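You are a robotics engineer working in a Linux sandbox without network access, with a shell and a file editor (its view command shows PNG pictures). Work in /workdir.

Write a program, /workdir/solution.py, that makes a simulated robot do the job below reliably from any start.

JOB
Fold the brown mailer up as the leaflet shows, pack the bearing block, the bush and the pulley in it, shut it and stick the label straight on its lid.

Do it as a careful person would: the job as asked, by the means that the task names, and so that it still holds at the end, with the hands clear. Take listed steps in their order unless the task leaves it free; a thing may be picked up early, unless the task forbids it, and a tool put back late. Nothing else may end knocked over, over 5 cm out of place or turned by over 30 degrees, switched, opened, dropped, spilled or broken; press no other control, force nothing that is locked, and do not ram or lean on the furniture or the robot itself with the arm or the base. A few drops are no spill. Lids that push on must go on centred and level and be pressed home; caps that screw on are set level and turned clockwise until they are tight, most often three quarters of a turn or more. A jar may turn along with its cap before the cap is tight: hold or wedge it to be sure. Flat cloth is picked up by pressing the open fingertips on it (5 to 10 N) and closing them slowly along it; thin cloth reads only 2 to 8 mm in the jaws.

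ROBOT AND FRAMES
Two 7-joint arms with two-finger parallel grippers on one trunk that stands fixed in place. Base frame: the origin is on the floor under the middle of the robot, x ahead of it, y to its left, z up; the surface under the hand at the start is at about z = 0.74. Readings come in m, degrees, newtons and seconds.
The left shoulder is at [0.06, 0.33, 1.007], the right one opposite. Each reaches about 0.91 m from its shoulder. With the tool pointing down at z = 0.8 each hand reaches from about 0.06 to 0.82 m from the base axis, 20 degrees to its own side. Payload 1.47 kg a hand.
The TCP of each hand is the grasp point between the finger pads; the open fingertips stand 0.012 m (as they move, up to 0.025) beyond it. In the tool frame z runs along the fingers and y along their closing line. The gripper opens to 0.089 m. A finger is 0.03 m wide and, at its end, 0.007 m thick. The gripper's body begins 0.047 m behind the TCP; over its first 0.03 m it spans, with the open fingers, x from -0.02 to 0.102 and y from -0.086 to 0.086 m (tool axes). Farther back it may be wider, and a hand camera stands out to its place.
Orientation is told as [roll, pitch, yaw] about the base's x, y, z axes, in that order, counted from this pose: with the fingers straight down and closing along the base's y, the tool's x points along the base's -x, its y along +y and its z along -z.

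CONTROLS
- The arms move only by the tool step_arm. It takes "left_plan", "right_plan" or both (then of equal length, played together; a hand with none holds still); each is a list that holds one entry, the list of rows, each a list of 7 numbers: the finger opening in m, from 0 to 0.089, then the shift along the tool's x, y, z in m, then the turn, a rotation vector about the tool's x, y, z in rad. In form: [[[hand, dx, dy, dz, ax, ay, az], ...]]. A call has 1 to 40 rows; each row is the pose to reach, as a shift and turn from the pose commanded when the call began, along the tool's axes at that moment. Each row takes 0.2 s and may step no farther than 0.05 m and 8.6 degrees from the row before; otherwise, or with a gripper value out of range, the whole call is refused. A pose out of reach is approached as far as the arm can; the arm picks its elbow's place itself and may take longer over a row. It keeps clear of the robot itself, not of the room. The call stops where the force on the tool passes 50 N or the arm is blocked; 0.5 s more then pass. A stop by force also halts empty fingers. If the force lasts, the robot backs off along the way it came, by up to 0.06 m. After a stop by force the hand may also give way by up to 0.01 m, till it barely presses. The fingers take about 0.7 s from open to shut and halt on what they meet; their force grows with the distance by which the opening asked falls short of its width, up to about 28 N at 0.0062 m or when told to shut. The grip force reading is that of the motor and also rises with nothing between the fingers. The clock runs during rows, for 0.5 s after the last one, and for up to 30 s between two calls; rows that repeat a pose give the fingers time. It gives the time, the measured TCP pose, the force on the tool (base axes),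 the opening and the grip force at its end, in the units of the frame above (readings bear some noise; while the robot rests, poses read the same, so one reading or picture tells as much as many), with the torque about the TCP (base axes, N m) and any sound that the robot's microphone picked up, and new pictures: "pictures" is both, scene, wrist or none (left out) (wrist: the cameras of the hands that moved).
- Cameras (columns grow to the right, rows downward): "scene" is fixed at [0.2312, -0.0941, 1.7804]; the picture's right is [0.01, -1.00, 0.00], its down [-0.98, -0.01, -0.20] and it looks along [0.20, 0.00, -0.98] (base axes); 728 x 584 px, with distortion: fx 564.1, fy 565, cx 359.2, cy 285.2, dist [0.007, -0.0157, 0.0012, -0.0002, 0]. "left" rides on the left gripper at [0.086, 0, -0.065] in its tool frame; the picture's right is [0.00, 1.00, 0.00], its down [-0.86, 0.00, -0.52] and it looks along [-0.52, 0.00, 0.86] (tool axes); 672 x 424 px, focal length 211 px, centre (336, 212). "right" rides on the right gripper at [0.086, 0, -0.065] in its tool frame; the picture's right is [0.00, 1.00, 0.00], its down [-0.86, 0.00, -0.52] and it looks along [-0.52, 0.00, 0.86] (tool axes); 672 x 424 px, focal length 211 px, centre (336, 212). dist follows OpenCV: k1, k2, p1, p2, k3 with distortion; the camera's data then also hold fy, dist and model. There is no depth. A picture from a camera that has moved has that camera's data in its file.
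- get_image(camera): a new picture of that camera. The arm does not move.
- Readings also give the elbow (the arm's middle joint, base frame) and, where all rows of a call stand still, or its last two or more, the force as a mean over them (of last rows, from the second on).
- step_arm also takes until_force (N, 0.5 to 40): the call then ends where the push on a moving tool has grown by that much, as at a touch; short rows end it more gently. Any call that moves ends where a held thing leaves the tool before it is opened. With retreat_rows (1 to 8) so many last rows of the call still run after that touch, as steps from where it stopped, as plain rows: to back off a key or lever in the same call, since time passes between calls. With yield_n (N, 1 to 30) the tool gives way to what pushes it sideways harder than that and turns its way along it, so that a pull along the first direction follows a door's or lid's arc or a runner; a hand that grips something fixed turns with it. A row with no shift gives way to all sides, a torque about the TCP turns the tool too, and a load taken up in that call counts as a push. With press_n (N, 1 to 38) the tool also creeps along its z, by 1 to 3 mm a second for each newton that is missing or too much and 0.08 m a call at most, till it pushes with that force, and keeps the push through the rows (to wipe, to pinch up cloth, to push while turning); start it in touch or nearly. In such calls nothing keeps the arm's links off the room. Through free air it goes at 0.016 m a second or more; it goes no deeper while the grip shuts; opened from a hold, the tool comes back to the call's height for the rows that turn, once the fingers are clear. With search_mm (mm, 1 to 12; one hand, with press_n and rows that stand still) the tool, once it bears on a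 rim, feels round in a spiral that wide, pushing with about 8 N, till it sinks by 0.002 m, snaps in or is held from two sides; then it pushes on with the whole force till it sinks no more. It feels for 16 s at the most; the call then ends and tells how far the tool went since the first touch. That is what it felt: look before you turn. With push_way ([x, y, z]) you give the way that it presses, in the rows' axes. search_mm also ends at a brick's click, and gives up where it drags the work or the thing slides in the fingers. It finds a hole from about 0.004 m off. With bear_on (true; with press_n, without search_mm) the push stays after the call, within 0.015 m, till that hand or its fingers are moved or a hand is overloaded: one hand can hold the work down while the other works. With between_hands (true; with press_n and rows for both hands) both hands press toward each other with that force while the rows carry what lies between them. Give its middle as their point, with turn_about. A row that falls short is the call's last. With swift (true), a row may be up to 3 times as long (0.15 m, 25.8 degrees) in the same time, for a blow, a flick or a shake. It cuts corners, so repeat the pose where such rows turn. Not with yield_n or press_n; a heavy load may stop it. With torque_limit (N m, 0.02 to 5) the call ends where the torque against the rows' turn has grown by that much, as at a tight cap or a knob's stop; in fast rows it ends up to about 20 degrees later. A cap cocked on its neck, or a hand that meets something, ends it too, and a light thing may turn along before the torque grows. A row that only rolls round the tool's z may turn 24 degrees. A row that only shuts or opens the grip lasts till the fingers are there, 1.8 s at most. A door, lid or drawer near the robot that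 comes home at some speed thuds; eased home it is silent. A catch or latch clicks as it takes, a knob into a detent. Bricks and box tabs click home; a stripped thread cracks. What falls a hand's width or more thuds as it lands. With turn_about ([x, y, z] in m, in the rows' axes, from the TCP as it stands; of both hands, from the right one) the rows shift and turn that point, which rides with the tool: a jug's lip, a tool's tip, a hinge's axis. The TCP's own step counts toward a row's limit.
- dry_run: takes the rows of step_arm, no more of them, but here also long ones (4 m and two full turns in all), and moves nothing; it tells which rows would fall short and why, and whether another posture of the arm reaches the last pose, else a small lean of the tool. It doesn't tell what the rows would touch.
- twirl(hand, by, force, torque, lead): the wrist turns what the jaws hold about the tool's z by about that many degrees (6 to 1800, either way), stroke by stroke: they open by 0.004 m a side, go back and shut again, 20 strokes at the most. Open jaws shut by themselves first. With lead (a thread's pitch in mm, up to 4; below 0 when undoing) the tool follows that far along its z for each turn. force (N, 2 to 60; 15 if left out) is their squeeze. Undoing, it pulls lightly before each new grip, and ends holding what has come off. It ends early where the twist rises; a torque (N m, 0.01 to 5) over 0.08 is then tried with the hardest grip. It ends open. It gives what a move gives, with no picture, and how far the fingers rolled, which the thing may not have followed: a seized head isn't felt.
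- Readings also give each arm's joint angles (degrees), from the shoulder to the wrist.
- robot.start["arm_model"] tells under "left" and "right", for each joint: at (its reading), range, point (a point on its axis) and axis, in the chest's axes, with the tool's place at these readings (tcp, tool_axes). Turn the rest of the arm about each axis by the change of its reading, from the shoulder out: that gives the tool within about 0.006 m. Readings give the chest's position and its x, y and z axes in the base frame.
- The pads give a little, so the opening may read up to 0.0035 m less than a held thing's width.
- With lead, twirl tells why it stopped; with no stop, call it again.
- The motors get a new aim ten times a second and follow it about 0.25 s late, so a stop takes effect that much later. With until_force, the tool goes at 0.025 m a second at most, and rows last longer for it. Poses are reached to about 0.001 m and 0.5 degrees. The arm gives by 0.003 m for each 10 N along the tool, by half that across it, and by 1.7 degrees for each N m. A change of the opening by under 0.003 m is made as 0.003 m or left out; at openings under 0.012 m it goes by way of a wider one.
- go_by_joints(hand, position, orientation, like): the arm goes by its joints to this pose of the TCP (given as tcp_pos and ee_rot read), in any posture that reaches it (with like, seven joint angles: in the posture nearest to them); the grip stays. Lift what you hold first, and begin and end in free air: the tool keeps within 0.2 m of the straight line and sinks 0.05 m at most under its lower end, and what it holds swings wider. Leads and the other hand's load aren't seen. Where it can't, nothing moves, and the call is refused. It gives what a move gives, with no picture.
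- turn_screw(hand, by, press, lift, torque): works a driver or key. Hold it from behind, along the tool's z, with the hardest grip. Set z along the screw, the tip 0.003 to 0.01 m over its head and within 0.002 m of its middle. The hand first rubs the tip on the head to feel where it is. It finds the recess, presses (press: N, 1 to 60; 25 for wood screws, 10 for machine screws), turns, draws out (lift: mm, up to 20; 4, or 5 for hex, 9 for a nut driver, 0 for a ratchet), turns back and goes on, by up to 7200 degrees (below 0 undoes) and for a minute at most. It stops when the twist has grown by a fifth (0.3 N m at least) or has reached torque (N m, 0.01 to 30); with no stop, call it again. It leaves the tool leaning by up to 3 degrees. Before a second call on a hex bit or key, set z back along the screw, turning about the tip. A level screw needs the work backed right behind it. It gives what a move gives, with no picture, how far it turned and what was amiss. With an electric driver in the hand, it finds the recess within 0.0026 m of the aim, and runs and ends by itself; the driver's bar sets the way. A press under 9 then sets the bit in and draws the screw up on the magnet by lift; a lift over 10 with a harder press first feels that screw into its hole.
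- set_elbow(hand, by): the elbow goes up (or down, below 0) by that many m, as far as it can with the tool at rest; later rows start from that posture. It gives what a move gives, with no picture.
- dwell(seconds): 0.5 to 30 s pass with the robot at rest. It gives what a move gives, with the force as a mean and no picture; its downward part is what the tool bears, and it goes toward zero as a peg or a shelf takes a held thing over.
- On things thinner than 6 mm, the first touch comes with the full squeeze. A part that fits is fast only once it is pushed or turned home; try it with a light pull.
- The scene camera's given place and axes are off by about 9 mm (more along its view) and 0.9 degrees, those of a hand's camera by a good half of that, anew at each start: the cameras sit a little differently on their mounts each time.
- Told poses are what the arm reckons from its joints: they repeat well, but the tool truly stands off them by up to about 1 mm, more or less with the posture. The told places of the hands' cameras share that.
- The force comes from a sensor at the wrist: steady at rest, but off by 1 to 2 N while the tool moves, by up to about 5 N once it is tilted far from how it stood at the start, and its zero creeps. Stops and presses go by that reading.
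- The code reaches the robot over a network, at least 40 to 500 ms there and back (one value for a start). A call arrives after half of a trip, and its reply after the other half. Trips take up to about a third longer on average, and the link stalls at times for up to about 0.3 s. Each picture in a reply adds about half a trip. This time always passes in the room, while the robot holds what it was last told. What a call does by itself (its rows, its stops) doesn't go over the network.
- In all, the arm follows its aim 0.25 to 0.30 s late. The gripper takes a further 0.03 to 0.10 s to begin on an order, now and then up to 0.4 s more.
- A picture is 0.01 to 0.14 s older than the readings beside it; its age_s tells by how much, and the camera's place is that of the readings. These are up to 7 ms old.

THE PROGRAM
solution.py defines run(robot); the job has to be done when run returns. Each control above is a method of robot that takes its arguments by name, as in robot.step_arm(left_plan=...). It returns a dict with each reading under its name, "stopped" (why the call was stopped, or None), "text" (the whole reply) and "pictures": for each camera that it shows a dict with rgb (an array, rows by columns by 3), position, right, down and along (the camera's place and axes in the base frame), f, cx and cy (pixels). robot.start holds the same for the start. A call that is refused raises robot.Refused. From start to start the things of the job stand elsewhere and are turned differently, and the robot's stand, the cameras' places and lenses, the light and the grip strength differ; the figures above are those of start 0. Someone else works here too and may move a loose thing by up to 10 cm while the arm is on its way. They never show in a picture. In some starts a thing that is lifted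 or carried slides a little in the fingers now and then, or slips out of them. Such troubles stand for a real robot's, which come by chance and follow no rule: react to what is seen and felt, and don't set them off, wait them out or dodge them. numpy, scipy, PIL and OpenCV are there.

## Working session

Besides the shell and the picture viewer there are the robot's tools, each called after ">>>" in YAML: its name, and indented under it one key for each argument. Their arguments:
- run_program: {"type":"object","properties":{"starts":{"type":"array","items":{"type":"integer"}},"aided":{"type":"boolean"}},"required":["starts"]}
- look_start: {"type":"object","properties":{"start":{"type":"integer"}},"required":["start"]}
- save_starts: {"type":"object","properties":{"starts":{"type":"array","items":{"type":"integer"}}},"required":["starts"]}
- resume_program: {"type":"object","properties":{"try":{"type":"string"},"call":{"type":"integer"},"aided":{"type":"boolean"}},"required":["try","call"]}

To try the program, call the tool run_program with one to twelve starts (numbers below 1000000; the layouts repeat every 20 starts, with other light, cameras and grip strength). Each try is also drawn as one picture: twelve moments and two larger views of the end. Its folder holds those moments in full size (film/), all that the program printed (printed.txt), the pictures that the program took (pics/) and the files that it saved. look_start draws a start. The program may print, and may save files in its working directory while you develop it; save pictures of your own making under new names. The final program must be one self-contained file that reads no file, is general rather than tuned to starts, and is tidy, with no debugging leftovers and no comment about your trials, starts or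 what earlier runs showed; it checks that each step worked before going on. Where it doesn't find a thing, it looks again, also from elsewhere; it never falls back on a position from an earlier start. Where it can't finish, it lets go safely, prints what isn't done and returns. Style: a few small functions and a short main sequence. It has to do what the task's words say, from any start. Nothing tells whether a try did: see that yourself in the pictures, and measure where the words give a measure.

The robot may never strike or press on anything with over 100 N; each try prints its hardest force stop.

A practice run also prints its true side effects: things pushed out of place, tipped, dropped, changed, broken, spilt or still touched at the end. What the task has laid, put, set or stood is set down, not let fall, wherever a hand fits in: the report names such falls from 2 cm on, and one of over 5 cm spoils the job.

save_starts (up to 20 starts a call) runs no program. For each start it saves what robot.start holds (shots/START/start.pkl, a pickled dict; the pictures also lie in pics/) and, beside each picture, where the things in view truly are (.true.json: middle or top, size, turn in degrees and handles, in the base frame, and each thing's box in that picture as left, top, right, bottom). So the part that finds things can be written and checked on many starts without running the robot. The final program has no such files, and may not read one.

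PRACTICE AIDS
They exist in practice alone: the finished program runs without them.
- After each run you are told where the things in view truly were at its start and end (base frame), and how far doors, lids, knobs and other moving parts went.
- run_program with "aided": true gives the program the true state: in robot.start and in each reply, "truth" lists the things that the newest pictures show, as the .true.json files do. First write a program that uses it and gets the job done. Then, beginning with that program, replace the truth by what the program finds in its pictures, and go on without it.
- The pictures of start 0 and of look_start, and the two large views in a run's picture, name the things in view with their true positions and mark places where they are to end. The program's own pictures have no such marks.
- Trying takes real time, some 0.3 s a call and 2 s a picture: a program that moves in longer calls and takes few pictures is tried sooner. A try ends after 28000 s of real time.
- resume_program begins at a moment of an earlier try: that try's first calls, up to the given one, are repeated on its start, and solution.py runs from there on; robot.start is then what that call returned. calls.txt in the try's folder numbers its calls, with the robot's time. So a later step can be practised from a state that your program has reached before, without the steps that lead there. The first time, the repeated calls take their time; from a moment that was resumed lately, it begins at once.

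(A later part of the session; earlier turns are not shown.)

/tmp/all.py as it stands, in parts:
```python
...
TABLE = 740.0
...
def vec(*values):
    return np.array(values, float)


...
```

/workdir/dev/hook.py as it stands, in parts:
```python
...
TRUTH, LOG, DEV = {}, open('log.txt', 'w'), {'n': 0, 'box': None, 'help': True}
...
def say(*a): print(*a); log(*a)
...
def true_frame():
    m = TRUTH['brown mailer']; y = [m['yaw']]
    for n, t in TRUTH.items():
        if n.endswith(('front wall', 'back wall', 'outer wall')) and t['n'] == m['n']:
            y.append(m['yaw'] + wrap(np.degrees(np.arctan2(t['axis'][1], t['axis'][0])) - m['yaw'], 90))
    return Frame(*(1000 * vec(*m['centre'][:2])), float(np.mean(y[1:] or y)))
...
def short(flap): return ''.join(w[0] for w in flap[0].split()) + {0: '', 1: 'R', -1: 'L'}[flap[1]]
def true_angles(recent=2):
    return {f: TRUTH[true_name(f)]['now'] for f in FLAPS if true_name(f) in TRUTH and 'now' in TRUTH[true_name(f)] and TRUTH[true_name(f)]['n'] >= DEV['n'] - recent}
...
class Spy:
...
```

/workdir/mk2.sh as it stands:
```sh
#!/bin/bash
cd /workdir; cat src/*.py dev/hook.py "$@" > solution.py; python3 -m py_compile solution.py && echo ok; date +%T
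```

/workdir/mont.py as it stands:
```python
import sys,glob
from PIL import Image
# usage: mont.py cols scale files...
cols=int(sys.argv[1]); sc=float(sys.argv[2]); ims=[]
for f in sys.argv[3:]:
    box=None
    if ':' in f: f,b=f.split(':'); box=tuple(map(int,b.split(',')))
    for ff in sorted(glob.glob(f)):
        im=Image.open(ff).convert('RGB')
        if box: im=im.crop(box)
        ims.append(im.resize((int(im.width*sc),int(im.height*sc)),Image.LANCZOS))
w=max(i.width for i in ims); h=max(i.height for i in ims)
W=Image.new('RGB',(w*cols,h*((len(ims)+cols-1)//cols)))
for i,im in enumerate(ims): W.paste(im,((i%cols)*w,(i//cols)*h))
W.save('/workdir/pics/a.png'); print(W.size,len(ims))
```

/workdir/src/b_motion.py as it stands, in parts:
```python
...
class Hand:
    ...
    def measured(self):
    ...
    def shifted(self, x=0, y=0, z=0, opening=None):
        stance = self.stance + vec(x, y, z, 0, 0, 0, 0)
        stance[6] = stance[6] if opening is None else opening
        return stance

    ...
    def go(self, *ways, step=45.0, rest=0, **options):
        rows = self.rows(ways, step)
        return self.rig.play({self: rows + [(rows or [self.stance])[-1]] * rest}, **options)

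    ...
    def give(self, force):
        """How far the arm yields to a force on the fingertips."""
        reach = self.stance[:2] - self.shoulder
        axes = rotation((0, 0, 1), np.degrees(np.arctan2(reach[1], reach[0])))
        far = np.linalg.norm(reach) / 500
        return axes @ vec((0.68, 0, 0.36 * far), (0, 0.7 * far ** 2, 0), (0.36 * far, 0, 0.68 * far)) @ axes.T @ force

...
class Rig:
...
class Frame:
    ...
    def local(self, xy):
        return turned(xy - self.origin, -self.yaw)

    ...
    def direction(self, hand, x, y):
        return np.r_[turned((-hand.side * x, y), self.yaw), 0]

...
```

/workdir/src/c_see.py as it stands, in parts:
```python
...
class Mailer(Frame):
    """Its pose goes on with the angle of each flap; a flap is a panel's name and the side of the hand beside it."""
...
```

>>> run_program:
  starts: [86,87,88,90,93,97,98]

```text
start 86: the program ran to its end; ended at 818 s after 420 calls; force stops 0; side effects: none; picture: runs/163_start86/film.png
truly, at the start (base frame, m): brown mailer middle [0.453, 0.035, 0.741], turned -140.0 degrees; bearing block middle [0.381, 0.26, 0.748], turned -55.0 degrees; brown mailer inside top [0.455, 0.032, 0.743], turned -140.0 degrees; bush middle [0.471, 0.285, 0.748], turned -31.0 degrees; pulley middle [0.623, 0.231, 0.748], turned 140.0 degrees; label middle [0.443, -0.448, 0.815], turned -106.0 degrees; brown mailer right back ear middle [0.415, -0.105, 0.741], turned to 0.0 degrees (shut 90.0, open 0.0); brown mailer back wall middle [0.507, -0.031, 0.741], turned to -0.0 degrees (shut 90.0, open 0.0); brown mailer right lid wing middle [0.476, -0.166, 0.741], turned to 0.0 degrees (shut 90.0, open 0.0); brown mailer lid middle [0.561, -0.096, 0.741],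 turned to -0.0 degrees (shut 90.0, open 0.0); brown mailer right outer wall middle [0.352, -0.048, 0.741], turned to -0.0 degrees (shut 90.0, open 0.0); brown mailer right wall top middle [0.325, -0.07, 0.741], turned to 0.0 degrees (shut 90.0, open 0.0); brown mailer right inner wall middle [0.299, -0.092, 0.741], turned to 0.0 degrees (shut 90.0, open 0.0); brown mailer tuck flap middle [0.612, -0.158, 0.741], turned to -0.0 degrees (shut 90.0, open 0.0); brown mailer right front ear middle [0.308, 0.024, 0.741], turned to -0.0 degrees (shut 90.0, open 0.0); brown mailer left back ear middle [0.598, 0.046, 0.741], turned to 0.0 degrees (shut 90.0, open 0.0)
truly, at the end (base frame, m): brown mailer middle [0.441, -0.076, 0.741], turned 90.0 degrees; bearing block middle [0.469, 0.043, 0.748], turned 0.0 degrees; brown mailer inside top [0.437, -0.076, 0.743], turned 90.0 degrees; bush middle [0.549, 0.34, 0.748], turned -31.0 degrees; pulley middle [0.632, 0.41, 0.748], turned 139.0 degrees; label middle [0.443, -0.448, 0.815], turned -106.0 degrees; brown mailer tuck flap middle [0.385, -0.076, 0.937], turned to -0.0 degrees (shut 90.0, open 0.0); brown mailer right lid wing middle [0.386, 0.034, 0.857], turned to 0.9 degrees (shut 90.0, open 0.0); brown mailer lid middle [0.386, -0.076, 0.857], turned to -0.3 degrees (shut 90.0, open 0.0); brown mailer left lid wing middle [0.386, -0.187, 0.857], turned to -0.6 degrees (shut 90.0, open 0.0); brown mailer right wall top middle [0.44, 0.019, 0.805], turned to 80.5 degrees (shut 90.0, open 0.0); brown mailer left wall top middle [0.441, -0.171, 0.805], turned to 86.3 degrees (shut 90.0, open 0.0); brown mailer right inner wall middle [0.44, 0.015, 0.775], turned to 98.9 degrees (shut 90.0, open 0.0); brown mailer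 right front ear middle [0.471, 0.019, 0.772], turned to 89.5 degrees (shut 90.0, open 0.0); brown mailer right outer wall middle [0.44, 0.022, 0.773], turned to 89.6 degrees (shut 90.0, open 0.0); brown mailer left front ear middle [0.472, -0.171, 0.772], turned to 89.5 degrees (shut 90.0, open 0.0)
truly, parts that move: brown mailer right back ear turns from 90 (shut) to 0 (open) degrees: 0 at the start, -18.4 to 162.8 on the way, 89.5 at the end; brown mailer back wall turns from 90 (shut) to 0 (open) degrees: -0 at the start, -0 to 144.3 on the way, 89.7 at the end; brown mailer right lid wing turns from 90 (shut) to 0 (open) degrees: 0 at the start, 0 to 1.4 on the way, 0.9 at the end; brown mailer lid turns from 90 (shut) to 0 (open) degrees: -0 at the start, -5.4 to 1.4 on the way, -0.3 at the end; brown mailer right outer wall turns from 90 (shut) to 0 (open) degrees: -0 at the start, -0 to 90.4 on the way, 89.6 at the end; brown mailer right wall top turns from 90 (shut) to 0 (open) degrees: 0 at the start, 0 to 90.1 on the way, 80.5 at the end; brown mailer right inner wall turns from 90 (shut) to 0 (open) degrees: 0 at the start, 0 to 130.3 on the way, 98.9 at the end; brown mailer tuck flap turns from 90 (shut) to 0 (open) degrees: -0 at the start, -0 to -0 on the way, -0 at the end
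pack the bearing block: it slipped out
Gave up: could not pack the bearing block. Not done: pack the parts, shut the lid, stick the label on.

start 87: the program ran to its end; ended at 927 s after 383 calls; force stops 0; side effects: none; picture: runs/163_start87/film.png
truly, at the start (base frame, m): brown mailer middle [0.413, 0.143, 0.741], turned -58.0 degrees; bearing block middle [0.47, 0.55, 0.748], turned -89.0 degrees; brown mailer inside top [0.416, 0.146, 0.743], turned -58.0 degrees; bush middle [0.34, 0.579, 0.748], turned -97.0 degrees; pulley middle [0.451, 0.467, 0.748], turned 1.0 degrees; label middle [0.407, -0.296, 0.815], turned -68.0 degrees; brown mailer front wall middle [0.34, 0.098, 0.741], turned to 0.0 degrees (shut 90.0, open 0.0); brown mailer right front ear middle [0.404, -0.002, 0.741], turned to -0.0 degrees (shut 90.0, open 0.0); brown mailer right outer wall middle [0.482, 0.033, 0.741], turned to -0.0 degrees (shut 90.0, open 0.0); brown mailer right wall top middle [0.5, 0.003, 0.741], turned to 0.0 degrees (shut 90.0, open 0.0); brown mailer left inner wall middle [0.308, 0.312, 0.741], turned to 0.0 degrees (shut 90.0, open 0.0); brown mailer back wall middle [0.486, 0.189, 0.741], turned to -0.0 degrees (shut 90.0, open 0.0); brown mailer right inner wall middle [0.518, -0.026, 0.741], turned to 0.0 degrees (shut 90.0, open 0.0); brown mailer right back ear middle [0.547, 0.087, 0.741], turned to 0.0 degrees (shut 90.0, open 0.0); brown mailer left front ear middle [0.279, 0.2, 0.741], turned to -0.0 degrees (shut 90.0, open 0.0); brown mailer left wall top middle [0.326, 0.283, 0.741], turned to 0.0 degrees (shut 90.0, open 0.0)
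truly, at the end (base frame, m): label middle [0.466, 0.135, 0.804], turned -87.0 degrees; brown mailer left wall top middle [0.469, 0.022, 0.805], turned to 90.2 degrees (shut 90.0, open 0.0); brown mailer right wall top middle [0.464, 0.213, 0.805], turned to 85.8 degrees (shut 90.0, open 0.0); brown mailer left outer wall middle [0.47, 0.019, 0.773], turned to 89.6 degrees (shut 90.0, open 0.0); brown mailer right outer wall middle [0.464, 0.216, 0.773], turned to 89.6 degrees (shut 90.0, open 0.0); brown mailer left lid wing middle [0.468, 0.031, 0.779], turned to 92.3 degrees (shut 90.0, open 0.0); brown mailer right lid wing middle [0.463, 0.203, 0.779], turned to 92.4 degrees (shut 90.0, open 0.0); brown mailer left inner wall middle [0.469, 0.026, 0.774], turned to 89.2 degrees (shut 90.0, open 0.0); brown mailer right inner wall middle [0.464, 0.209, 0.774], turned to 93.6 degrees (shut 90.0, open 0.0); brown mailer lid middle [0.467, 0.117, 0.802], turned to 91.3 degrees (shut 90.0, open 0.0); label feeder middle [0.453, -0.277, 0.777], turned -68.0 degrees; brown mailer front wall middle [0.521, 0.119, 0.773], turned to 89.2 degrees (shut 90.0, open 0.0); brown mailer back wall middle [0.414, 0.116, 0.773], turned to 91.2 degrees (shut 90.0, open 0.0); leaflet middle [0.819, 0.164, 0.873], turned -91.0 degrees
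truly, parts that move: brown mailer front wall turns from 90 (shut) to 0 (open) degrees: 0 at the start, 0 to 140.3 on the way, 89.2 at the end; brown mailer right front ear turns from 90 (shut) to 0 (open) degrees: -0 at the start, -1 to 163.8 on the way, 89.5 at the end; brown mailer right outer wall turns from 90 (shut) to 0 (open) degrees: -0 at the start, -0 to 90.4 on the way, 89.6 at the end; brown mailer right wall top turns from 90 (shut) to 0 (open) degrees: 0 at the start, -0.4 to 87.5 on the way, 85.8 at the end; brown mailer left inner wall turns from 90 (shut) to 0 (open) degrees: 0 at the start, 0 to 119.8 on the way, 89.2 at the end; brown mailer back wall turns from 90 (shut) to 0 (open) degrees: -0 at the start, -0 to 143.8 on the way, 91.2 at the end; brown mailer right inner wall turns from 90 (shut) to 0 (open) degrees: 0 at the start, 0 to 130.8 on the way, 93.6 at the end; brown mailer right back ear turns from 90 (shut) to 0 (open) degrees: 0 at the start, -17.3 to 164.2 on the way, 89.5 at the end
The mailer is folded, packed, shut and labelled.

start 88: the program ran to its end; ended at 851 s after 427 calls; force stops 0; side effects: none; picture: runs/163_start88/film.png
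truly, at the start (base frame, m): brown mailer middle [0.448, -0.14, 0.741], turned -103.0 degrees; bearing block middle [0.615, 0.338, 0.748], turned 77.0 degrees; brown mailer inside top [0.452, -0.141, 0.743], turned -103.0 degrees; bush middle [0.685, 0.202, 0.748], turned -19.0 degrees; pulley middle [0.569, 0.095, 0.748], turned -25.0 degrees; label middle [0.522, -0.477, 0.815], turned -80.0 degrees; brown mailer left inner wall middle [0.493, 0.054, 0.741], turned to 0.0 degrees (shut 90.0, open 0.0); brown mailer left wall top middle [0.485, 0.021, 0.741], turned to 0.0 degrees (shut 90.0, open 0.0); brown mailer right outer wall middle [0.418, -0.267, 0.741], turned to -0.0 degrees (shut 90.0, open 0.0); brown mailer front wall middle [0.365, -0.121, 0.741], turned to 0.0 degrees (shut 90.0, open 0.0); brown mailer left outer wall middle [0.477, -0.013, 0.741], turned to -0.0 degrees (shut 90.0, open 0.0); brown mailer left front ear middle [0.393, -0.005, 0.741], turned to -0.0 degrees (shut 90.0, open 0.0); brown mailer right front ear middle [0.339, -0.237, 0.741], turned to -0.0 degrees (shut 90.0, open 0.0); brown mailer back wall middle [0.531, -0.16, 0.741], turned to -0.0 degrees (shut 90.0, open 0.0); brown mailer right wall top middle [0.41, -0.301, 0.741], turned to 0.0 degrees (shut 90.0, open 0.0); brown mailer right back ear middle [0.503, -0.275, 0.741], turned to 0.0 degrees (shut 90.0, open 0.0)
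truly, at the end (base frame, m): label middle [0.465, 0.009, 0.804], turned -92.0 degrees; brown mailer right wall top middle [0.467, 0.085, 0.805], turned to 89.6 degrees (shut 90.0, open 0.0); brown mailer left wall top middle [0.46, -0.105, 0.804], turned to 90.8 degrees (shut 90.0, open 0.0); brown mailer right outer wall middle [0.467, 0.089, 0.773], turned to 89.6 degrees (shut 90.0, open 0.0); brown mailer left outer wall middle [0.46, -0.108, 0.773], turned to 89.6 degrees (shut 90.0, open 0.0); brown mailer right lid wing middle [0.466, 0.077, 0.779], turned to 90.8 degrees (shut 90.0, open 0.0); brown mailer left lid wing middle [0.46, -0.097, 0.779], turned to 90.6 degrees (shut 90.0, open 0.0); brown mailer right inner wall middle [0.467, 0.081, 0.774], turned to 89.8 degrees (shut 90.0, open 0.0); brown mailer left inner wall middle [0.46, -0.101, 0.773], turned to 88.6 degrees (shut 90.0, open 0.0); brown mailer lid middle [0.463, -0.01, 0.802], turned to 91.3 degrees (shut 90.0, open 0.0); brown mailer front wall middle [0.518, -0.012, 0.773], turned to 89.2 degrees (shut 90.0, open 0.0); brown mailer back wall middle [0.41, -0.008, 0.773], turned to 91.2 degrees (shut 90.0, open 0.0); label feeder middle [0.571, -0.468, 0.777], turned -80.0 degrees; leaflet middle [0.885, -0.175, 0.873], turned -102.0 degrees
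truly, parts that move: brown mailer left inner wall turns from 90 (shut) to 0 (open) degrees: 0 at the start, 0 to 109.5 on the way, 88.6 at the end; brown mailer left wall top turns from 90 (shut) to 0 (open) degrees: 0 at the start, -0.6 to 98.2 on the way, 90.8 at the end; brown mailer right outer wall turns from 90 (shut) to 0 (open) degrees: -0 at the start, -0 to 90.4 on the way, 89.6 at the end; brown mailer front wall turns from 90 (shut) to 0 (open) degrees: 0 at the start, 0 to 139.9 on the way, 89.2 at the end; brown mailer left outer wall turns from 90 (shut) to 0 (open) degrees: -0 at the start, -0.2 to 89.9 on the way, 89.6 at the end; brown mailer left front ear turns from 90 (shut) to 0 (open) degrees: -0 at the start, -7.2 to 163.4 on the way, 89.5 at the end; brown mailer right front ear turns from 90 (shut) to 0 (open) degrees: -0 at the start, -1 to 164.7 on the way, 89.5 at the end; brown mailer back wall turns from 90 (shut) to 0 (open) degrees: -0 at the start, -0 to 143.8 on the way, 91.2 at the end
The mailer is folded, packed, shut and labelled.

start 90: the program ran to its end; ended at 1014 s after 411 calls; force stops 0; side effects: none; picture: runs/163_start90/film.png
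truly, at the start (base frame, m): brown mailer middle [0.51, -0.021, 0.741], turned -50.0 degrees; bearing block middle [0.502, 0.297, 0.748], turned 162.0 degrees; brown mailer inside top [0.513, -0.019, 0.743], turned -50.0 degrees; bush middle [0.575, 0.397, 0.748], turned 177.0 degrees; pulley middle [0.629, 0.259, 0.748], turned 34.0 degrees; label middle [0.432, -0.436, 0.815], turned -97.0 degrees; brown mailer front wall middle [0.444, -0.076, 0.741], turned to 0.0 degrees (shut 90.0, open 0.0); brown mailer right front ear middle [0.521, -0.166, 0.741], turned to -0.0 degrees (shut 90.0, open 0.0); brown mailer right outer wall middle [0.593, -0.121, 0.741], turned to -0.0 degrees (shut 90.0, open 0.0); brown mailer left front ear middle [0.369, 0.017, 0.741], turned to -0.0 degrees (shut 90.0, open 0.0); brown mailer right wall top middle [0.615, -0.148, 0.741], turned to 0.0 degrees (shut 90.0, open 0.0); brown mailer right inner wall middle [0.637, -0.175, 0.741], turned to 0.0 degrees (shut 90.0, open 0.0); brown mailer left outer wall middle [0.427, 0.079, 0.741], turned to -0.0 degrees (shut 90.0, open 0.0); brown mailer back wall middle [0.576, 0.033, 0.741], turned to -0.0 degrees (shut 90.0, open 0.0); brown mailer right back ear middle [0.65, -0.059, 0.741], turned to 0.0 degrees (shut 90.0, open 0.0); brown mailer left wall top middle [0.405, 0.106, 0.741], turned to 0.0 degrees (shut 90.0, open 0.0)
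truly, at the end (base frame, m): label middle [0.468, 0.01, 0.804], turned -89.0 degrees; brown mailer right wall top middle [0.467, 0.086, 0.805], turned to 84.7 degrees (shut 90.0, open 0.0); brown mailer left wall top middle [0.468, -0.105, 0.805], turned to 87.6 degrees (shut 90.0, open 0.0); brown mailer right outer wall middle [0.467, 0.089, 0.773], turned to 89.6 degrees (shut 90.0, open 0.0); brown mailer left outer wall middle [0.468, -0.108, 0.773], turned to 89.6 degrees (shut 90.0, open 0.0); brown mailer right lid wing middle [0.466, 0.076, 0.779], turned to 92.7 degrees (shut 90.0, open 0.0); brown mailer right inner wall middle [0.467, 0.082, 0.774], turned to 94.7 degrees (shut 90.0, open 0.0); brown mailer left lid wing middle [0.467, -0.096, 0.779], turned to 92.4 degrees (shut 90.0, open 0.0); brown mailer left inner wall middle [0.468, -0.101, 0.774], turned to 91.8 degrees (shut 90.0, open 0.0); brown mailer lid middle [0.467, -0.01, 0.802], turned to 91.3 degrees (shut 90.0, open 0.0); brown mailer front wall middle [0.522, -0.009, 0.773], turned to 89.2 degrees (shut 90.0, open 0.0); brown mailer back wall middle [0.414, -0.01, 0.773], turned to 91.2 degrees (shut 90.0, open 0.0); label feeder middle [0.482, -0.441, 0.777], turned -97.0 degrees; leaflet middle [0.904, -0.069, 0.873], turned -104.0 degrees
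truly, parts that move: brown mailer front wall turns from 90 (shut) to 0 (open) degrees: 0 at the start, 0 to 140.2 on the way, 89.2 at the end; brown mailer right front ear turns from 90 (shut) to 0 (open) degrees: -0 at the start, -1 to 165.2 on the way, 89.5 at the end; brown mailer right outer wall turns from 90 (shut) to 0 (open) degrees: -0 at the start, -0.1 to 90.4 on the way, 89.6 at the end; brown mailer left front ear turns from 90 (shut) to 0 (open) degrees: -0 at the start, -7.8 to 162.4 on the way, 89.5 at the end; brown mailer right wall top turns from 90 (shut) to 0 (open) degrees: 0 at the start, -0.8 to 86.6 on the way, 84.7 at the end; brown mailer right inner wall turns from 90 (shut) to 0 (open) degrees: 0 at the start, 0 to 130 on the way, 94.7 at the end; brown mailer left outer wall turns from 90 (shut) to 0 (open) degrees: -0 at the start, -1.1 to 90.4 on the way, 89.6 at the end; brown mailer back wall turns from 90 (shut) to 0 (open) degrees: -0 at the start, -0 to 143.8 on the way, 91.2 at the end
The mailer is folded, packed, shut and labelled.

start 93: the program ran to its end; ended at 1072 s after 443 calls; force stops 0; side effects: none; picture: runs/163_start93/film.png
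truly, at the start (base frame, m): brown mailer middle [0.539, 0.003, 0.741], turned 87.0 degrees; bearing block middle [0.393, 0.309, 0.748], turned 70.0 degrees; brown mailer inside top [0.535, 0.003, 0.743], turned 87.0 degrees; bush middle [0.334, 0.391, 0.748], turned 81.0 degrees; pulley middle [0.44, 0.409, 0.748], turned 122.0 degrees; label middle [0.331, -0.193, 0.815], turned -116.0 degrees; brown mailer lid middle [0.369, 0.01, 0.741], turned to -0.0 degrees (shut 90.0, open 0.0); brown mailer left lid wing middle [0.364, -0.1, 0.741], turned to 0.0 degrees (shut 90.0, open 0.0); brown mailer back wall middle [0.453, 0.007, 0.741], turned to -0.0 degrees (shut 90.0, open 0.0); label feeder middle [0.376, -0.215, 0.777], turned -116.0 degrees; brown mailer left back ear middle [0.449, -0.112, 0.741], turned to 0.0 degrees (shut 90.0, open 0.0); brown mailer tuck flap middle [0.289, 0.014, 0.741], turned to -0.0 degrees (shut 90.0, open 0.0); brown mailer right inner wall middle [0.548, 0.202, 0.741], turned to 0.0 degrees (shut 90.0, open 0.0); brown mailer right wall top middle [0.546, 0.167, 0.741], turned to 0.0 degrees (shut 90.0, open 0.0); brown mailer right back ear middle [0.46, 0.125, 0.741], turned to 0.0 degrees (shut 90.0, open 0.0); brown mailer left outer wall middle [0.533, -0.127, 0.741], turned to -0.0 degrees (shut 90.0, open 0.0)
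truly, at the end (base frame, m): label middle [0.473, 0.208, 0.804], turned -87.0 degrees; brown mailer right wall top middle [0.469, 0.287, 0.805], turned to 87.4 degrees (shut 90.0, open 0.0); brown mailer right outer wall middle [0.469, 0.29, 0.773], turned to 89.6 degrees (shut 90.0, open 0.0); brown mailer right lid wing middle [0.468, 0.277, 0.779], turned to 92.4 degrees (shut 90.0, open 0.0); brown mailer right inner wall middle [0.469, 0.283, 0.774], turned to 92.0 degrees (shut 90.0, open 0.0); brown mailer left wall top middle [0.48, 0.097, 0.804], turned to 94.1 degrees (shut 90.0, open 0.0); brown mailer lid middle [0.474, 0.192, 0.802], turned to 91.3 degrees (shut 90.0, open 0.0); brown mailer left outer wall middle [0.48, 0.093, 0.773], turned to 89.6 degrees (shut 90.0, open 0.0); brown mailer left lid wing middle [0.478, 0.106, 0.779], turned to 92.8 degrees (shut 90.0, open 0.0); brown mailer left inner wall middle [0.479, 0.1, 0.773], turned to 85.2 degrees (shut 90.0, open 0.0); brown mailer front wall middle [0.529, 0.195, 0.773], turned to 89.2 degrees (shut 90.0, open 0.0); brown mailer tuck flap middle [0.526, 0.194, 0.772], turned to 88.3 degrees (shut 90.0, open 0.0); brown mailer back wall middle [0.421, 0.189, 0.773], turned to 91.2 degrees (shut 90.0, open 0.0); label feeder middle [0.376, -0.215, 0.777], turned -116.0 degrees; leaflet middle [0.885, 0.202, 0.873], turned -75.0 degrees
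truly, parts that move: brown mailer lid turns from 90 (shut) to 0 (open) degrees: -0 at the start, -6.9 to 91.4 on the way, 91.3 at the end; brown mailer left lid wing turns from 90 (shut) to 0 (open) degrees: 0 at the start, -11.2 to 172 on the way, 92.8 at the end; brown mailer back wall turns from 90 (shut) to 0 (open) degrees: -0 at the start, -0 to 143.3 on the way, 91.2 at the end; brown mailer left back ear turns from 90 (shut) to 0 (open) degrees: 0 at the start, -16 to 165.6 on the way, 89.5 at the end; brown mailer tuck flap turns from 90 (shut) to 0 (open) degrees: -0 at the start, -0 to 118.5 on the way, 88.3 at the end; brown mailer right inner wall turns from 90 (shut) to 0 (open) degrees: 0 at the start, -0.4 to 129.5 on the way, 92 at the end; brown mailer right wall top turns from 90 (shut) to 0 (open) degrees: 0 at the start, -0.4 to 90.8 on the way, 87.4 at the end; brown mailer right back ear turns from 90 (shut) to 0 (open) degrees: 0 at the start, -16 to 165.4 on the way, 89.5 at the end
The mailer is folded, packed, shut and labelled.

start 97: the program ran to its end; ended at 903 s after 447 calls; force stops 0; side effects: none; picture: runs/163_start97/film.png
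truly, at the start (base frame, m): brown mailer middle [0.473, 0.022, 0.741], turned -86.0 degrees; bearing block middle [0.496, 0.302, 0.748], turned 92.0 degrees; brown mailer inside top [0.477, 0.022, 0.743], turned -86.0 degrees; bush middle [0.608, 0.188, 0.748], turned 167.0 degrees; pulley middle [0.346, 0.29, 0.748], turned -176.0 degrees; label middle [0.515, -0.321, 0.815], turned -123.0 degrees; brown mailer right front ear middle [0.398, -0.103, 0.741], turned to -0.0 degrees (shut 90.0, open 0.0); brown mailer right outer wall middle [0.483, -0.108, 0.741], turned to -0.0 degrees (shut 90.0, open 0.0); brown mailer front wall middle [0.388, 0.015, 0.741], turned to 0.0 degrees (shut 90.0, open 0.0); brown mailer right wall top middle [0.486, -0.142, 0.741], turned to 0.0 degrees (shut 90.0, open 0.0); brown mailer left inner wall middle [0.457, 0.22, 0.741], turned to 0.0 degrees (shut 90.0, open 0.0); brown mailer right inner wall middle [0.489, -0.177, 0.741], turned to 0.0 degrees (shut 90.0, open 0.0); brown mailer left wall top middle [0.46, 0.186, 0.741], turned to 0.0 degrees (shut 90.0, open 0.0); brown mailer left front ear middle [0.38, 0.134, 0.741], turned to -0.0 degrees (shut 90.0, open 0.0); brown mailer left outer wall middle [0.463, 0.152, 0.741], turned to -0.0 degrees (shut 90.0, open 0.0); brown mailer right back ear middle [0.566, -0.09, 0.741], turned to 0.0 degrees (shut 90.0, open 0.0)
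truly, at the end (base frame, m): label middle [0.463, 0.084, 0.804], turned -88.0 degrees; brown mailer left wall top middle [0.467, -0.03, 0.804], turned to 94.2 degrees (shut 90.0, open 0.0); brown mailer right wall top middle [0.461, 0.16, 0.805], turned to 88.3 degrees (shut 90.0, open 0.0); brown mailer left outer wall middle [0.467, -0.033, 0.773], turned to 89.6 degrees (shut 90.0, open 0.0); brown mailer right outer wall middle [0.461, 0.164, 0.773], turned to 89.6 degrees (shut 90.0, open 0.0); brown mailer left lid wing middle [0.466, -0.021, 0.779], turned to 90.9 degrees (shut 90.0, open 0.0); brown mailer right lid wing middle [0.461, 0.152, 0.779], turned to 90.8 degrees (shut 90.0, open 0.0); brown mailer left inner wall middle [0.467, -0.026, 0.773], turned to 85.2 degrees (shut 90.0, open 0.0); brown mailer right inner wall middle [0.461, 0.157, 0.774], turned to 91.1 degrees (shut 90.0, open 0.0); brown mailer lid middle [0.464, 0.065, 0.802], turned to 91.3 degrees (shut 90.0, open 0.0); brown mailer front wall middle [0.519, 0.067, 0.773], turned to 89.2 degrees (shut 90.0, open 0.0); brown mailer back wall middle [0.411, 0.064, 0.773], turned to 91.2 degrees (shut 90.0, open 0.0); label feeder middle [0.557, -0.349, 0.777], turned -123.0 degrees
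truly, parts that move: brown mailer right front ear turns from 90 (shut) to 0 (open) degrees: -0 at the start, -1 to 164.6 on the way, 89.5 at the end; brown mailer right outer wall turns from 90 (shut) to 0 (open) degrees: -0 at the start, -0.1 to 90.4 on the way, 89.6 at the end; brown mailer front wall turns from 90 (shut) to 0 (open) degrees: 0 at the start, 0 to 139.9 on the way, 89.2 at the end; brown mailer right wall top turns from 90 (shut) to 0 (open) degrees: 0 at the start, -0.8 to 90 on the way, 88.3 at the end; brown mailer left inner wall turns from 90 (shut) to 0 (open) degrees: 0 at the start, 0 to 109.6 on the way, 85.2 at the end; brown mailer right inner wall turns from 90 (shut) to 0 (open) degrees: 0 at the start, -0.4 to 129.5 on the way, 91.1 at the end; brown mailer left wall top turns from 90 (shut) to 0 (open) degrees: 0 at the start, -0.6 to 98.2 on the way, 94.2 at the end; brown mailer left front ear turns from 90 (shut) to 0 (open) degrees: -0 at the start, -7.3 to 163.6 on the way, 89.5 at the end
The mailer is folded, packed, shut and labelled.

start 98: the program ran to its end; ended at 1258 s after 543 calls; force stops 0; side effects: none; picture: runs/163_start98/film.png
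truly, at the start (base frame, m): brown mailer middle [0.49, -0.035, 0.741], turned -7.0 degrees; bearing block middle [0.387, 0.312, 0.748], turned -57.0 degrees; brown mailer inside top [0.49, -0.031, 0.743], turned -7.0 degrees; bush middle [0.37, 0.204, 0.748], turned 98.0 degrees; pulley middle [0.563, 0.298, 0.748], turned 87.0 degrees; label middle [0.507, -0.349, 0.815], turned -120.0 degrees; brown mailer front wall middle [0.479, -0.12, 0.741], turned to 0.0 degrees (shut 90.0, open 0.0); brown mailer tuck flap middle [0.52, 0.212, 0.741], turned to -0.0 degrees (shut 90.0, open 0.0); brown mailer left front ear middle [0.362, -0.104, 0.741], turned to -0.0 degrees (shut 90.0, open 0.0); brown mailer left lid wing middle [0.401, 0.146, 0.741], turned to 0.0 degrees (shut 90.0, open 0.0); brown mailer lid middle [0.51, 0.133, 0.741], turned to -0.0 degrees (shut 90.0, open 0.0); brown mailer left outer wall middle [0.361, -0.02, 0.741], turned to -0.0 degrees (shut 90.0, open 0.0); brown mailer right front ear middle [0.597, -0.133, 0.741], turned to -0.0 degrees (shut 90.0, open 0.0); brown mailer left wall top middle [0.326, -0.015, 0.741], turned to -0.0 degrees (shut 90.0, open 0.0); brown mailer back wall middle [0.5, 0.05, 0.741], turned to -0.0 degrees (shut 90.0, open 0.0); brown mailer right outer wall middle [0.619, -0.051, 0.741], turned to -0.0 degrees (shut 90.0, open 0.0)
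truly, at the end (base frame, m): label middle [0.467, 0.063, 0.804], turned -89.0 degrees; brown mailer left wall top middle [0.466, -0.052, 0.805], turned to 86.6 degrees (shut 90.0, open 0.0); brown mailer right wall top middle [0.466, 0.138, 0.805], turned to 85.5 degrees (shut 90.0, open 0.0); brown mailer left outer wall middle [0.466, -0.055, 0.773], turned to 89.6 degrees (shut 90.0, open 0.0); brown mailer right outer wall middle [0.466, 0.142, 0.773], turned to 89.6 degrees (shut 90.0, open 0.0); brown mailer left lid wing middle [0.465, -0.043, 0.779], turned to 92.5 degrees (shut 90.0, open 0.0); brown mailer left inner wall middle [0.466, -0.048, 0.774], turned to 92.8 degrees (shut 90.0, open 0.0); brown mailer right lid wing middle [0.465, 0.129, 0.779], turned to 92.1 degrees (shut 90.0, open 0.0); brown mailer right inner wall middle [0.466, 0.135, 0.774], turned to 93.9 degrees (shut 90.0, open 0.0); brown mailer lid middle [0.466, 0.043, 0.802], turned to 91.3 degrees (shut 90.0, open 0.0); brown mailer front wall middle [0.52, 0.043, 0.773], turned to 89.2 degrees (shut 90.0, open 0.0); brown mailer back wall middle [0.413, 0.043, 0.773], turned to 91.2 degrees (shut 90.0, open 0.0); label feeder middle [0.55, -0.374, 0.777], turned -120.0 degrees; leaflet middle [0.894, -0.067, 0.873], turned -92.0 degrees
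truly, parts that move: brown mailer front wall turns from 90 (shut) to 0 (open) degrees: 0 at the start, 0 to 140.1 on the way, 89.2 at the end; brown mailer tuck flap turns from 90 (shut) to 0 (open) degrees: -0 at the start, -0 to 117.2 on the way, 88.3 at the end; brown mailer left front ear turns from 90 (shut) to 0 (open) degrees: -0 at the start, -7.7 to 162.4 on the way, 89.5 at the end; brown mailer left lid wing turns from 90 (shut) to 0 (open) degrees: 0 at the start, -8.7 to 172 on the way, 92.5 at the end; brown mailer lid turns from 90 (shut) to 0 (open) degrees: -0 at the start, -8.4 to 91.4 on the way, 91.3 at the end; brown mailer left outer wall turns from 90 (shut) to 0 (open) degrees: -0 at the start, -0.1 to 90.4 on the way, 89.6 at the end; brown mailer right front ear turns from 90 (shut) to 0 (open) degrees: -0 at the start, -7.7 to 162.8 on the way, 89.5 at the end; brown mailer left wall top turns from 90 (shut) to 0 (open) degrees: -0 at the start, -0.6 to 87.8 on the way, 86.6 at the end
lock a side wall: the fingertips found no hold
lock a side wall: the fingertips found no hold
lock a side wall: the fingertips found no hold
lock a side wall: the fingertips found no hold
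The mailer is folded, packed, shut and labelled.
```

```bash
cd /workdir && python3 t31.py runs/163_start86 520 820 | fold -w 4000; ls runs/163_start86/pics/*.png | tail -50 | xargs -n1 basename | tr '\n' ' '; cat t31.py
```

```text
236@521.4 237@521.6G 238@523.2 239@524.8 240@526.3 241@527.7 242@530.8 243@532.1 244@533.5 245@533.6G 246@535.9 247@537.4 248@541.0 249@541.1G 250@541.4G 251@544.1 252@544.3G 253@544.5G 254@547.7 255@549.4 256@549.5G 257@551.4 258@552.6 259@554.3 260@554.5G 261@556.3 262@557.7 263@559.6 264@559.8G 265@561.4 266@563.0 267@563.9 268@565.2 269@566.6 270@568.5 271@568.6G 272@571.0 273@572.7 274@574.1 275@575.7 276@579.2 277@579.4G 278@579.6G 279@582.5 280@582.7G 281@583.0G 282@591.8 283@592.8 284@596.5 285@596.6G 286@597.0G 287@600.7 288@602.8 289@603.0G 290@604.8 291@605.0G 292@606.6 293@608.2 294@609.1 295@610.4 296@611.9 297@613.8 298@614.0G 299@616.5 300@618.2 301@619.7 302@621.4 303@624.7 304@624.8G 305@625.1G 306@628.0 307@628.2G 308@628.5G 309@637.5 310@638.4 311@642.1 312@642.3G 313@642.6G 314@646.3 315@648.4 316@648.5G 317@650.4 318@650.6G 319@652.2 320@653.8 321@655.2 322@656.5 323@658.1 324@660.1 325@660.3G 326@662.8 327@664.5 328@665.9 329@667.4 330@671.0 331@671.1G 332@671.4G 333@674.3 334@674.5G 335@674.8G 336@683.6 337@684.6 338@688.8 339@689.0G 340@689.2G 341@693.0 342@695.1 343@695.3G 344@697.1 345@697.3G 346@698.9 347@700.5 348@702.0 349@703.3 350@705.0 351@706.9 352@707.1G 353@709.4 354@711.1 355@712.6 356@714.1 357@717.6 358@717.8G 359@718.0G 360@721.0 361@721.1G 362@721.4G 363@730.3 364@731.2 365@734.9 366@735.1G 367@735.3G 368@739.0 369@741.2 370@741.3G 371@743.2 372@743.3G 373@745.0 374@746.5 375@748.0 376@749.3 377@750.9 378@752.9 379@753.0G 380@755.4 381@757.1 382@758.5 383@760.2 384@763.7 385@763.9G 386@764.1G 387@767.0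 388@767.2G 389@767.5G 390@776.5 391@777.4 392@781.1 393@781.3G 394@781.6G 395@785.2 396@787.3 397@787.5G 398@789.4 399@789.5G 400@791.2 401@792.8 402@794.2 403@795.5 404@797.0 405@799.0 406@799.1G 407@801.4 408@803.2 409@804.6 410@806.1 411@809.7 412@809.8G 413@810.1G 414@813.0 415@813.1G 416@813.4G 417@814.7 418@815.6 419@816.7 420@817.6
313_right.png 319_left.png 320_right.png 322_left.png 323_right.png 328_left.png 329_right.png 332_left.png 334_left.png 341_right.png 348_left.png 349_right.png 351_left.png 352_right.png 356_left.png 357_right.png 360_left.png 362_left.png 370_right.png 376_left.png 377_right.png 379_left.png 380_right.png 384_left.png 385_right.png 389_left.png 391_left.png 398_right.png 404_left.png 405_right.png 407_left.png 408_right.png 413_left.png 414_right.png 417_left.png 419_left.png 426_right.png 432_left.png 433_right.png 435_left.png 436_right.png 441_left.png 442_right.png 445_left.png 447_left.png 454_right.png 460_left.png 461_right.png 463_left.png 464_right.png import sys,glob,re
d=sys.argv[1]; a,b=float(sys.argv[2]),float(sys.argv[3])
print(' '.join('%s@%s%s'%(l.split()[0],l.split()[1],{'step_arm':'','get_image':'G','dwell':'D','go_by_joints':'J'}[l.split()[3]]) for l in open(d+'/calls.txt') if a<=float(l.split()[1])<=b))
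```

View /workdir/runs/163_start86/film.png

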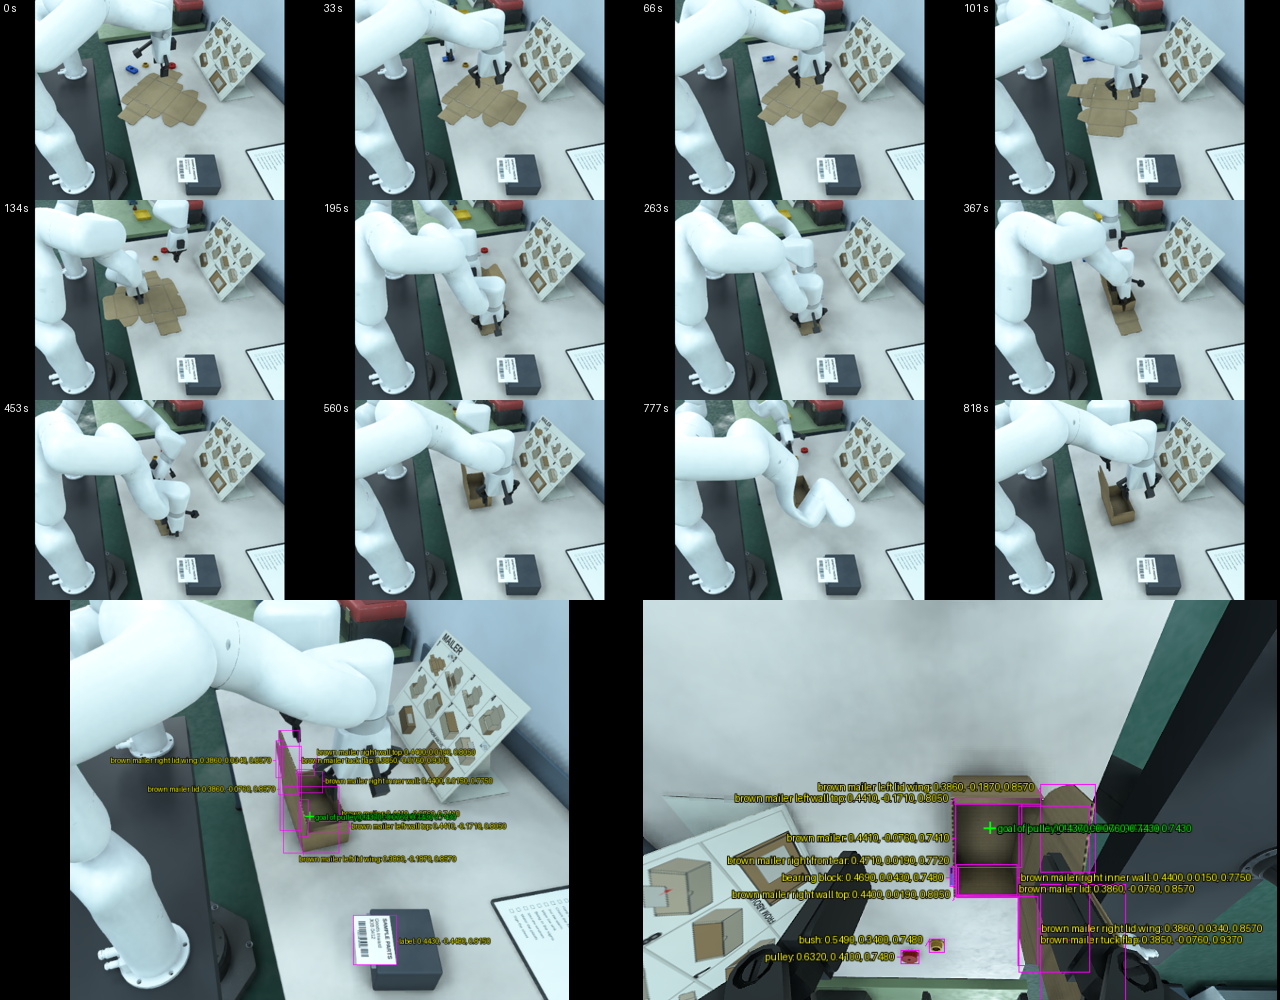

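```bash
cd /workdir && P=runs/163_start86/pics; ls $P/*.png | xargs -n1 basename | awk -F_ '$1>250 && $1<325' | tr '\n' ' '; python3 mont.py 4 0.52 $P/30[0-9]_*.png $P/31[0-9]_*.png $P/32[0-9]_*.png $P/33[0-9]_*.png $P/34[0-9]_*.png $P/35[0-7]_*.png; ls $P/3[0-5][0-9]_*.png | xargs -n1 basename | tr '\n' ' '
```

```text
265_left.png 266_right.png 269_left.png 275_left.png 277_left.png 286_right.png 290_left.png 291_right.png 293_left.png 294_right.png 297_left.png 301_left.png 306_left.png 313_right.png 319_left.png 320_right.png 322_left.png 323_right.png (1396, 1100) 18
301_left.png 306_left.png 313_right.png 319_left.png 320_right.png 322_left.png 323_right.png 328_left.png 329_right.png 332_left.png 334_left.png 341_right.png 348_left.png 349_right.png 351_left.png 352_right.png 356_left.png 357_right.png 
```

View /workdir/pics/a.png

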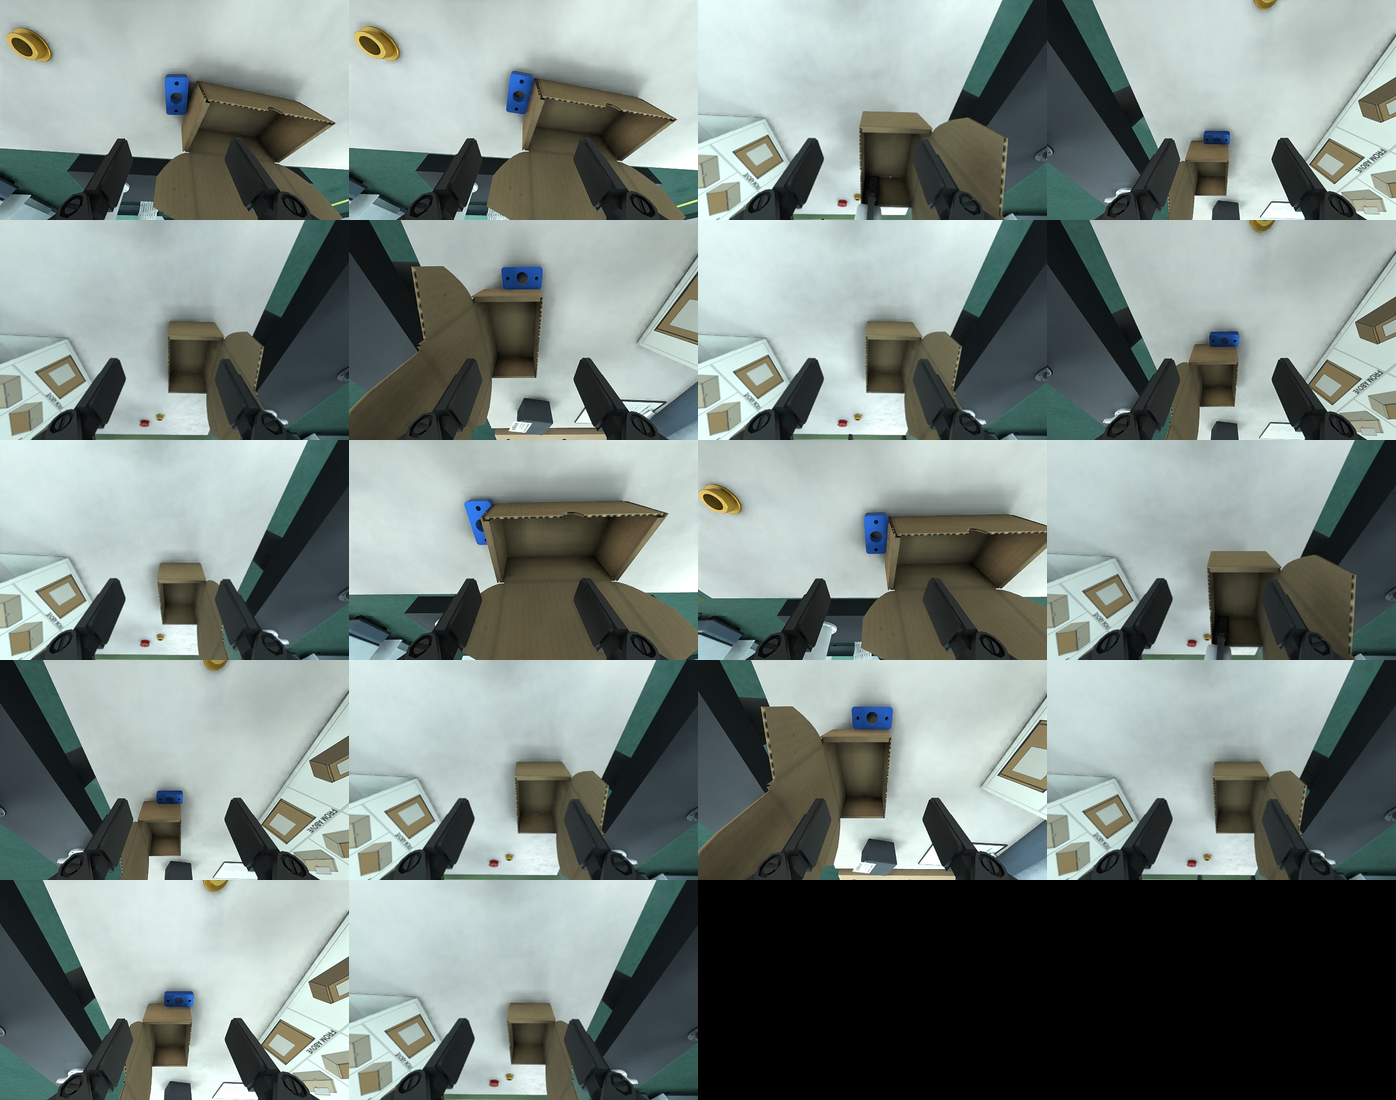

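```bash
cd /workdir && python3 t31.py runs/163_start98 370 800 | sed -e 's/\.[0-9]//g' | fold -w 4000; ls runs/163_start98/film
```

```text
140@371 141@375J 142@377 143@377G 144@378G 145@383 146@385 147@387 148@389 149@390G 150@398 151@400 152@406 153@409 154@410 155@412 156@415 157@419 158@419G 159@420G 160@423 161@424G 162@426 163@428 164@429 165@431 166@433 167@434 168@436 169@439 170@442 171@443 172@446 173@448 174@448G 175@452 176@455 177@457 178@458 179@460 180@461 181@464 182@466 183@469 184@473 185@473G 186@474G 187@477 188@478G 189@480 190@482 191@484 192@485 193@487 194@488 195@490 196@494 197@496 198@498 199@501 200@502 201@503G 202@507 203@509 204@511 205@513 206@514 207@516 208@519 209@521 210@523 211@527 212@528G 213@529G 214@532 215@533G 216@535 217@537 218@538 219@540 220@542 221@543 222@545 223@549 224@552 225@553 226@556 227@558 228@558G 229@562 230@564 231@566 232@568 233@569 234@571 235@574 236@576 237@578 238@582 239@583G 240@583G 241@587 242@587G 243@590 244@591 245@593 246@594 247@596 248@598 249@600 250@603 251@606 252@607 253@610 254@611 255@612G 256@616 257@618 258@620 259@622 260@623 261@625 262@628 263@630 264@632 265@636 266@636G 267@637G 268@640 269@641G 270@643 271@645 272@646 273@648 274@650 275@651 276@653 277@656 278@659 279@660 280@663 281@665 282@666G 283@670 284@672 285@674 286@676 287@677 288@679 289@680 290@683 291@684 292@686 293@688 294@694 295@699 296@703 297@707 298@709 299@710 300@712 301@715 302@717 303@719 304@723 305@725 306@728 307@730 308@732 309@733 310@738 311@738G 312@739G 313@745 314@747 315@747G 316@751 317@754 318@756 319@757 320@759 321@761 322@763 323@765 324@766 325@768 326@775 327@779 328@782 329@786 330@788 331@791 332@793 333@795 334@798 335@799
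00_0s.png
01_46s.png
02_83s.png
03_135s.png
04_196s.png
05_283s.png
06_442s.png
07_610s.png
08_795s.png
09_931s.png
10_1093s.png
11_1258s.png
```

```bash
cd /workdir && P=runs/163_start98/pics; ls $P/*.png | xargs -n1 basename | awk -F_ '$1>180 && $1<330' | tr '\n' ' '; cat > dev/x224.py <<'P'
def run(robot):
    rig = Rig(Spy(robot))
    for c in ('scene', 'left', 'right'): rig.robot.get_image(camera=c)
    t = true_frame(); box = DEV['box'] = Mailer(*t.pose)
    hand = rig.left
    def show(tag):
        for c in ('scene', 'left'): rig.robot.get_image(camera=c)
        m = hand.measured(); t = true_frame()
        say(tag, 'box', t.pose, 'tilt', TRUTH['brown mailer']['tilt'], 'tip', t.local(m[:2]), '%.1f' % (m[2] - TABLE), m[3:], 'F', hand.force(), rig.right.force(), ' '.join('%s=%.1f' % (short(f), a) for f, a in true_angles(1).items() if f[1] == -1))
    show('touch')
    for k in range(4):
        force = 8 * box.direction(hand, 1, 0) + vec(0, 0, 1.8)
        missing = force - hand.force()
        hand.go(hand.shifted(*-hand.give(missing)), step=4, rest=2); show('bear')
P
./mk2.sh dev/x224.py
```

```text
184_right.png 195_left.png 196_right.png 198_left.png 212_left.png 224_left.png 225_right.png 227_left.png 241_left.png 253_left.png 254_right.png 256_left.png 270_left.png 282_left.png 283_right.png 285_left.png 299_left.png 310_left.png 311_right.png 313_left.png 327_left.png ok
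02:35:22
```

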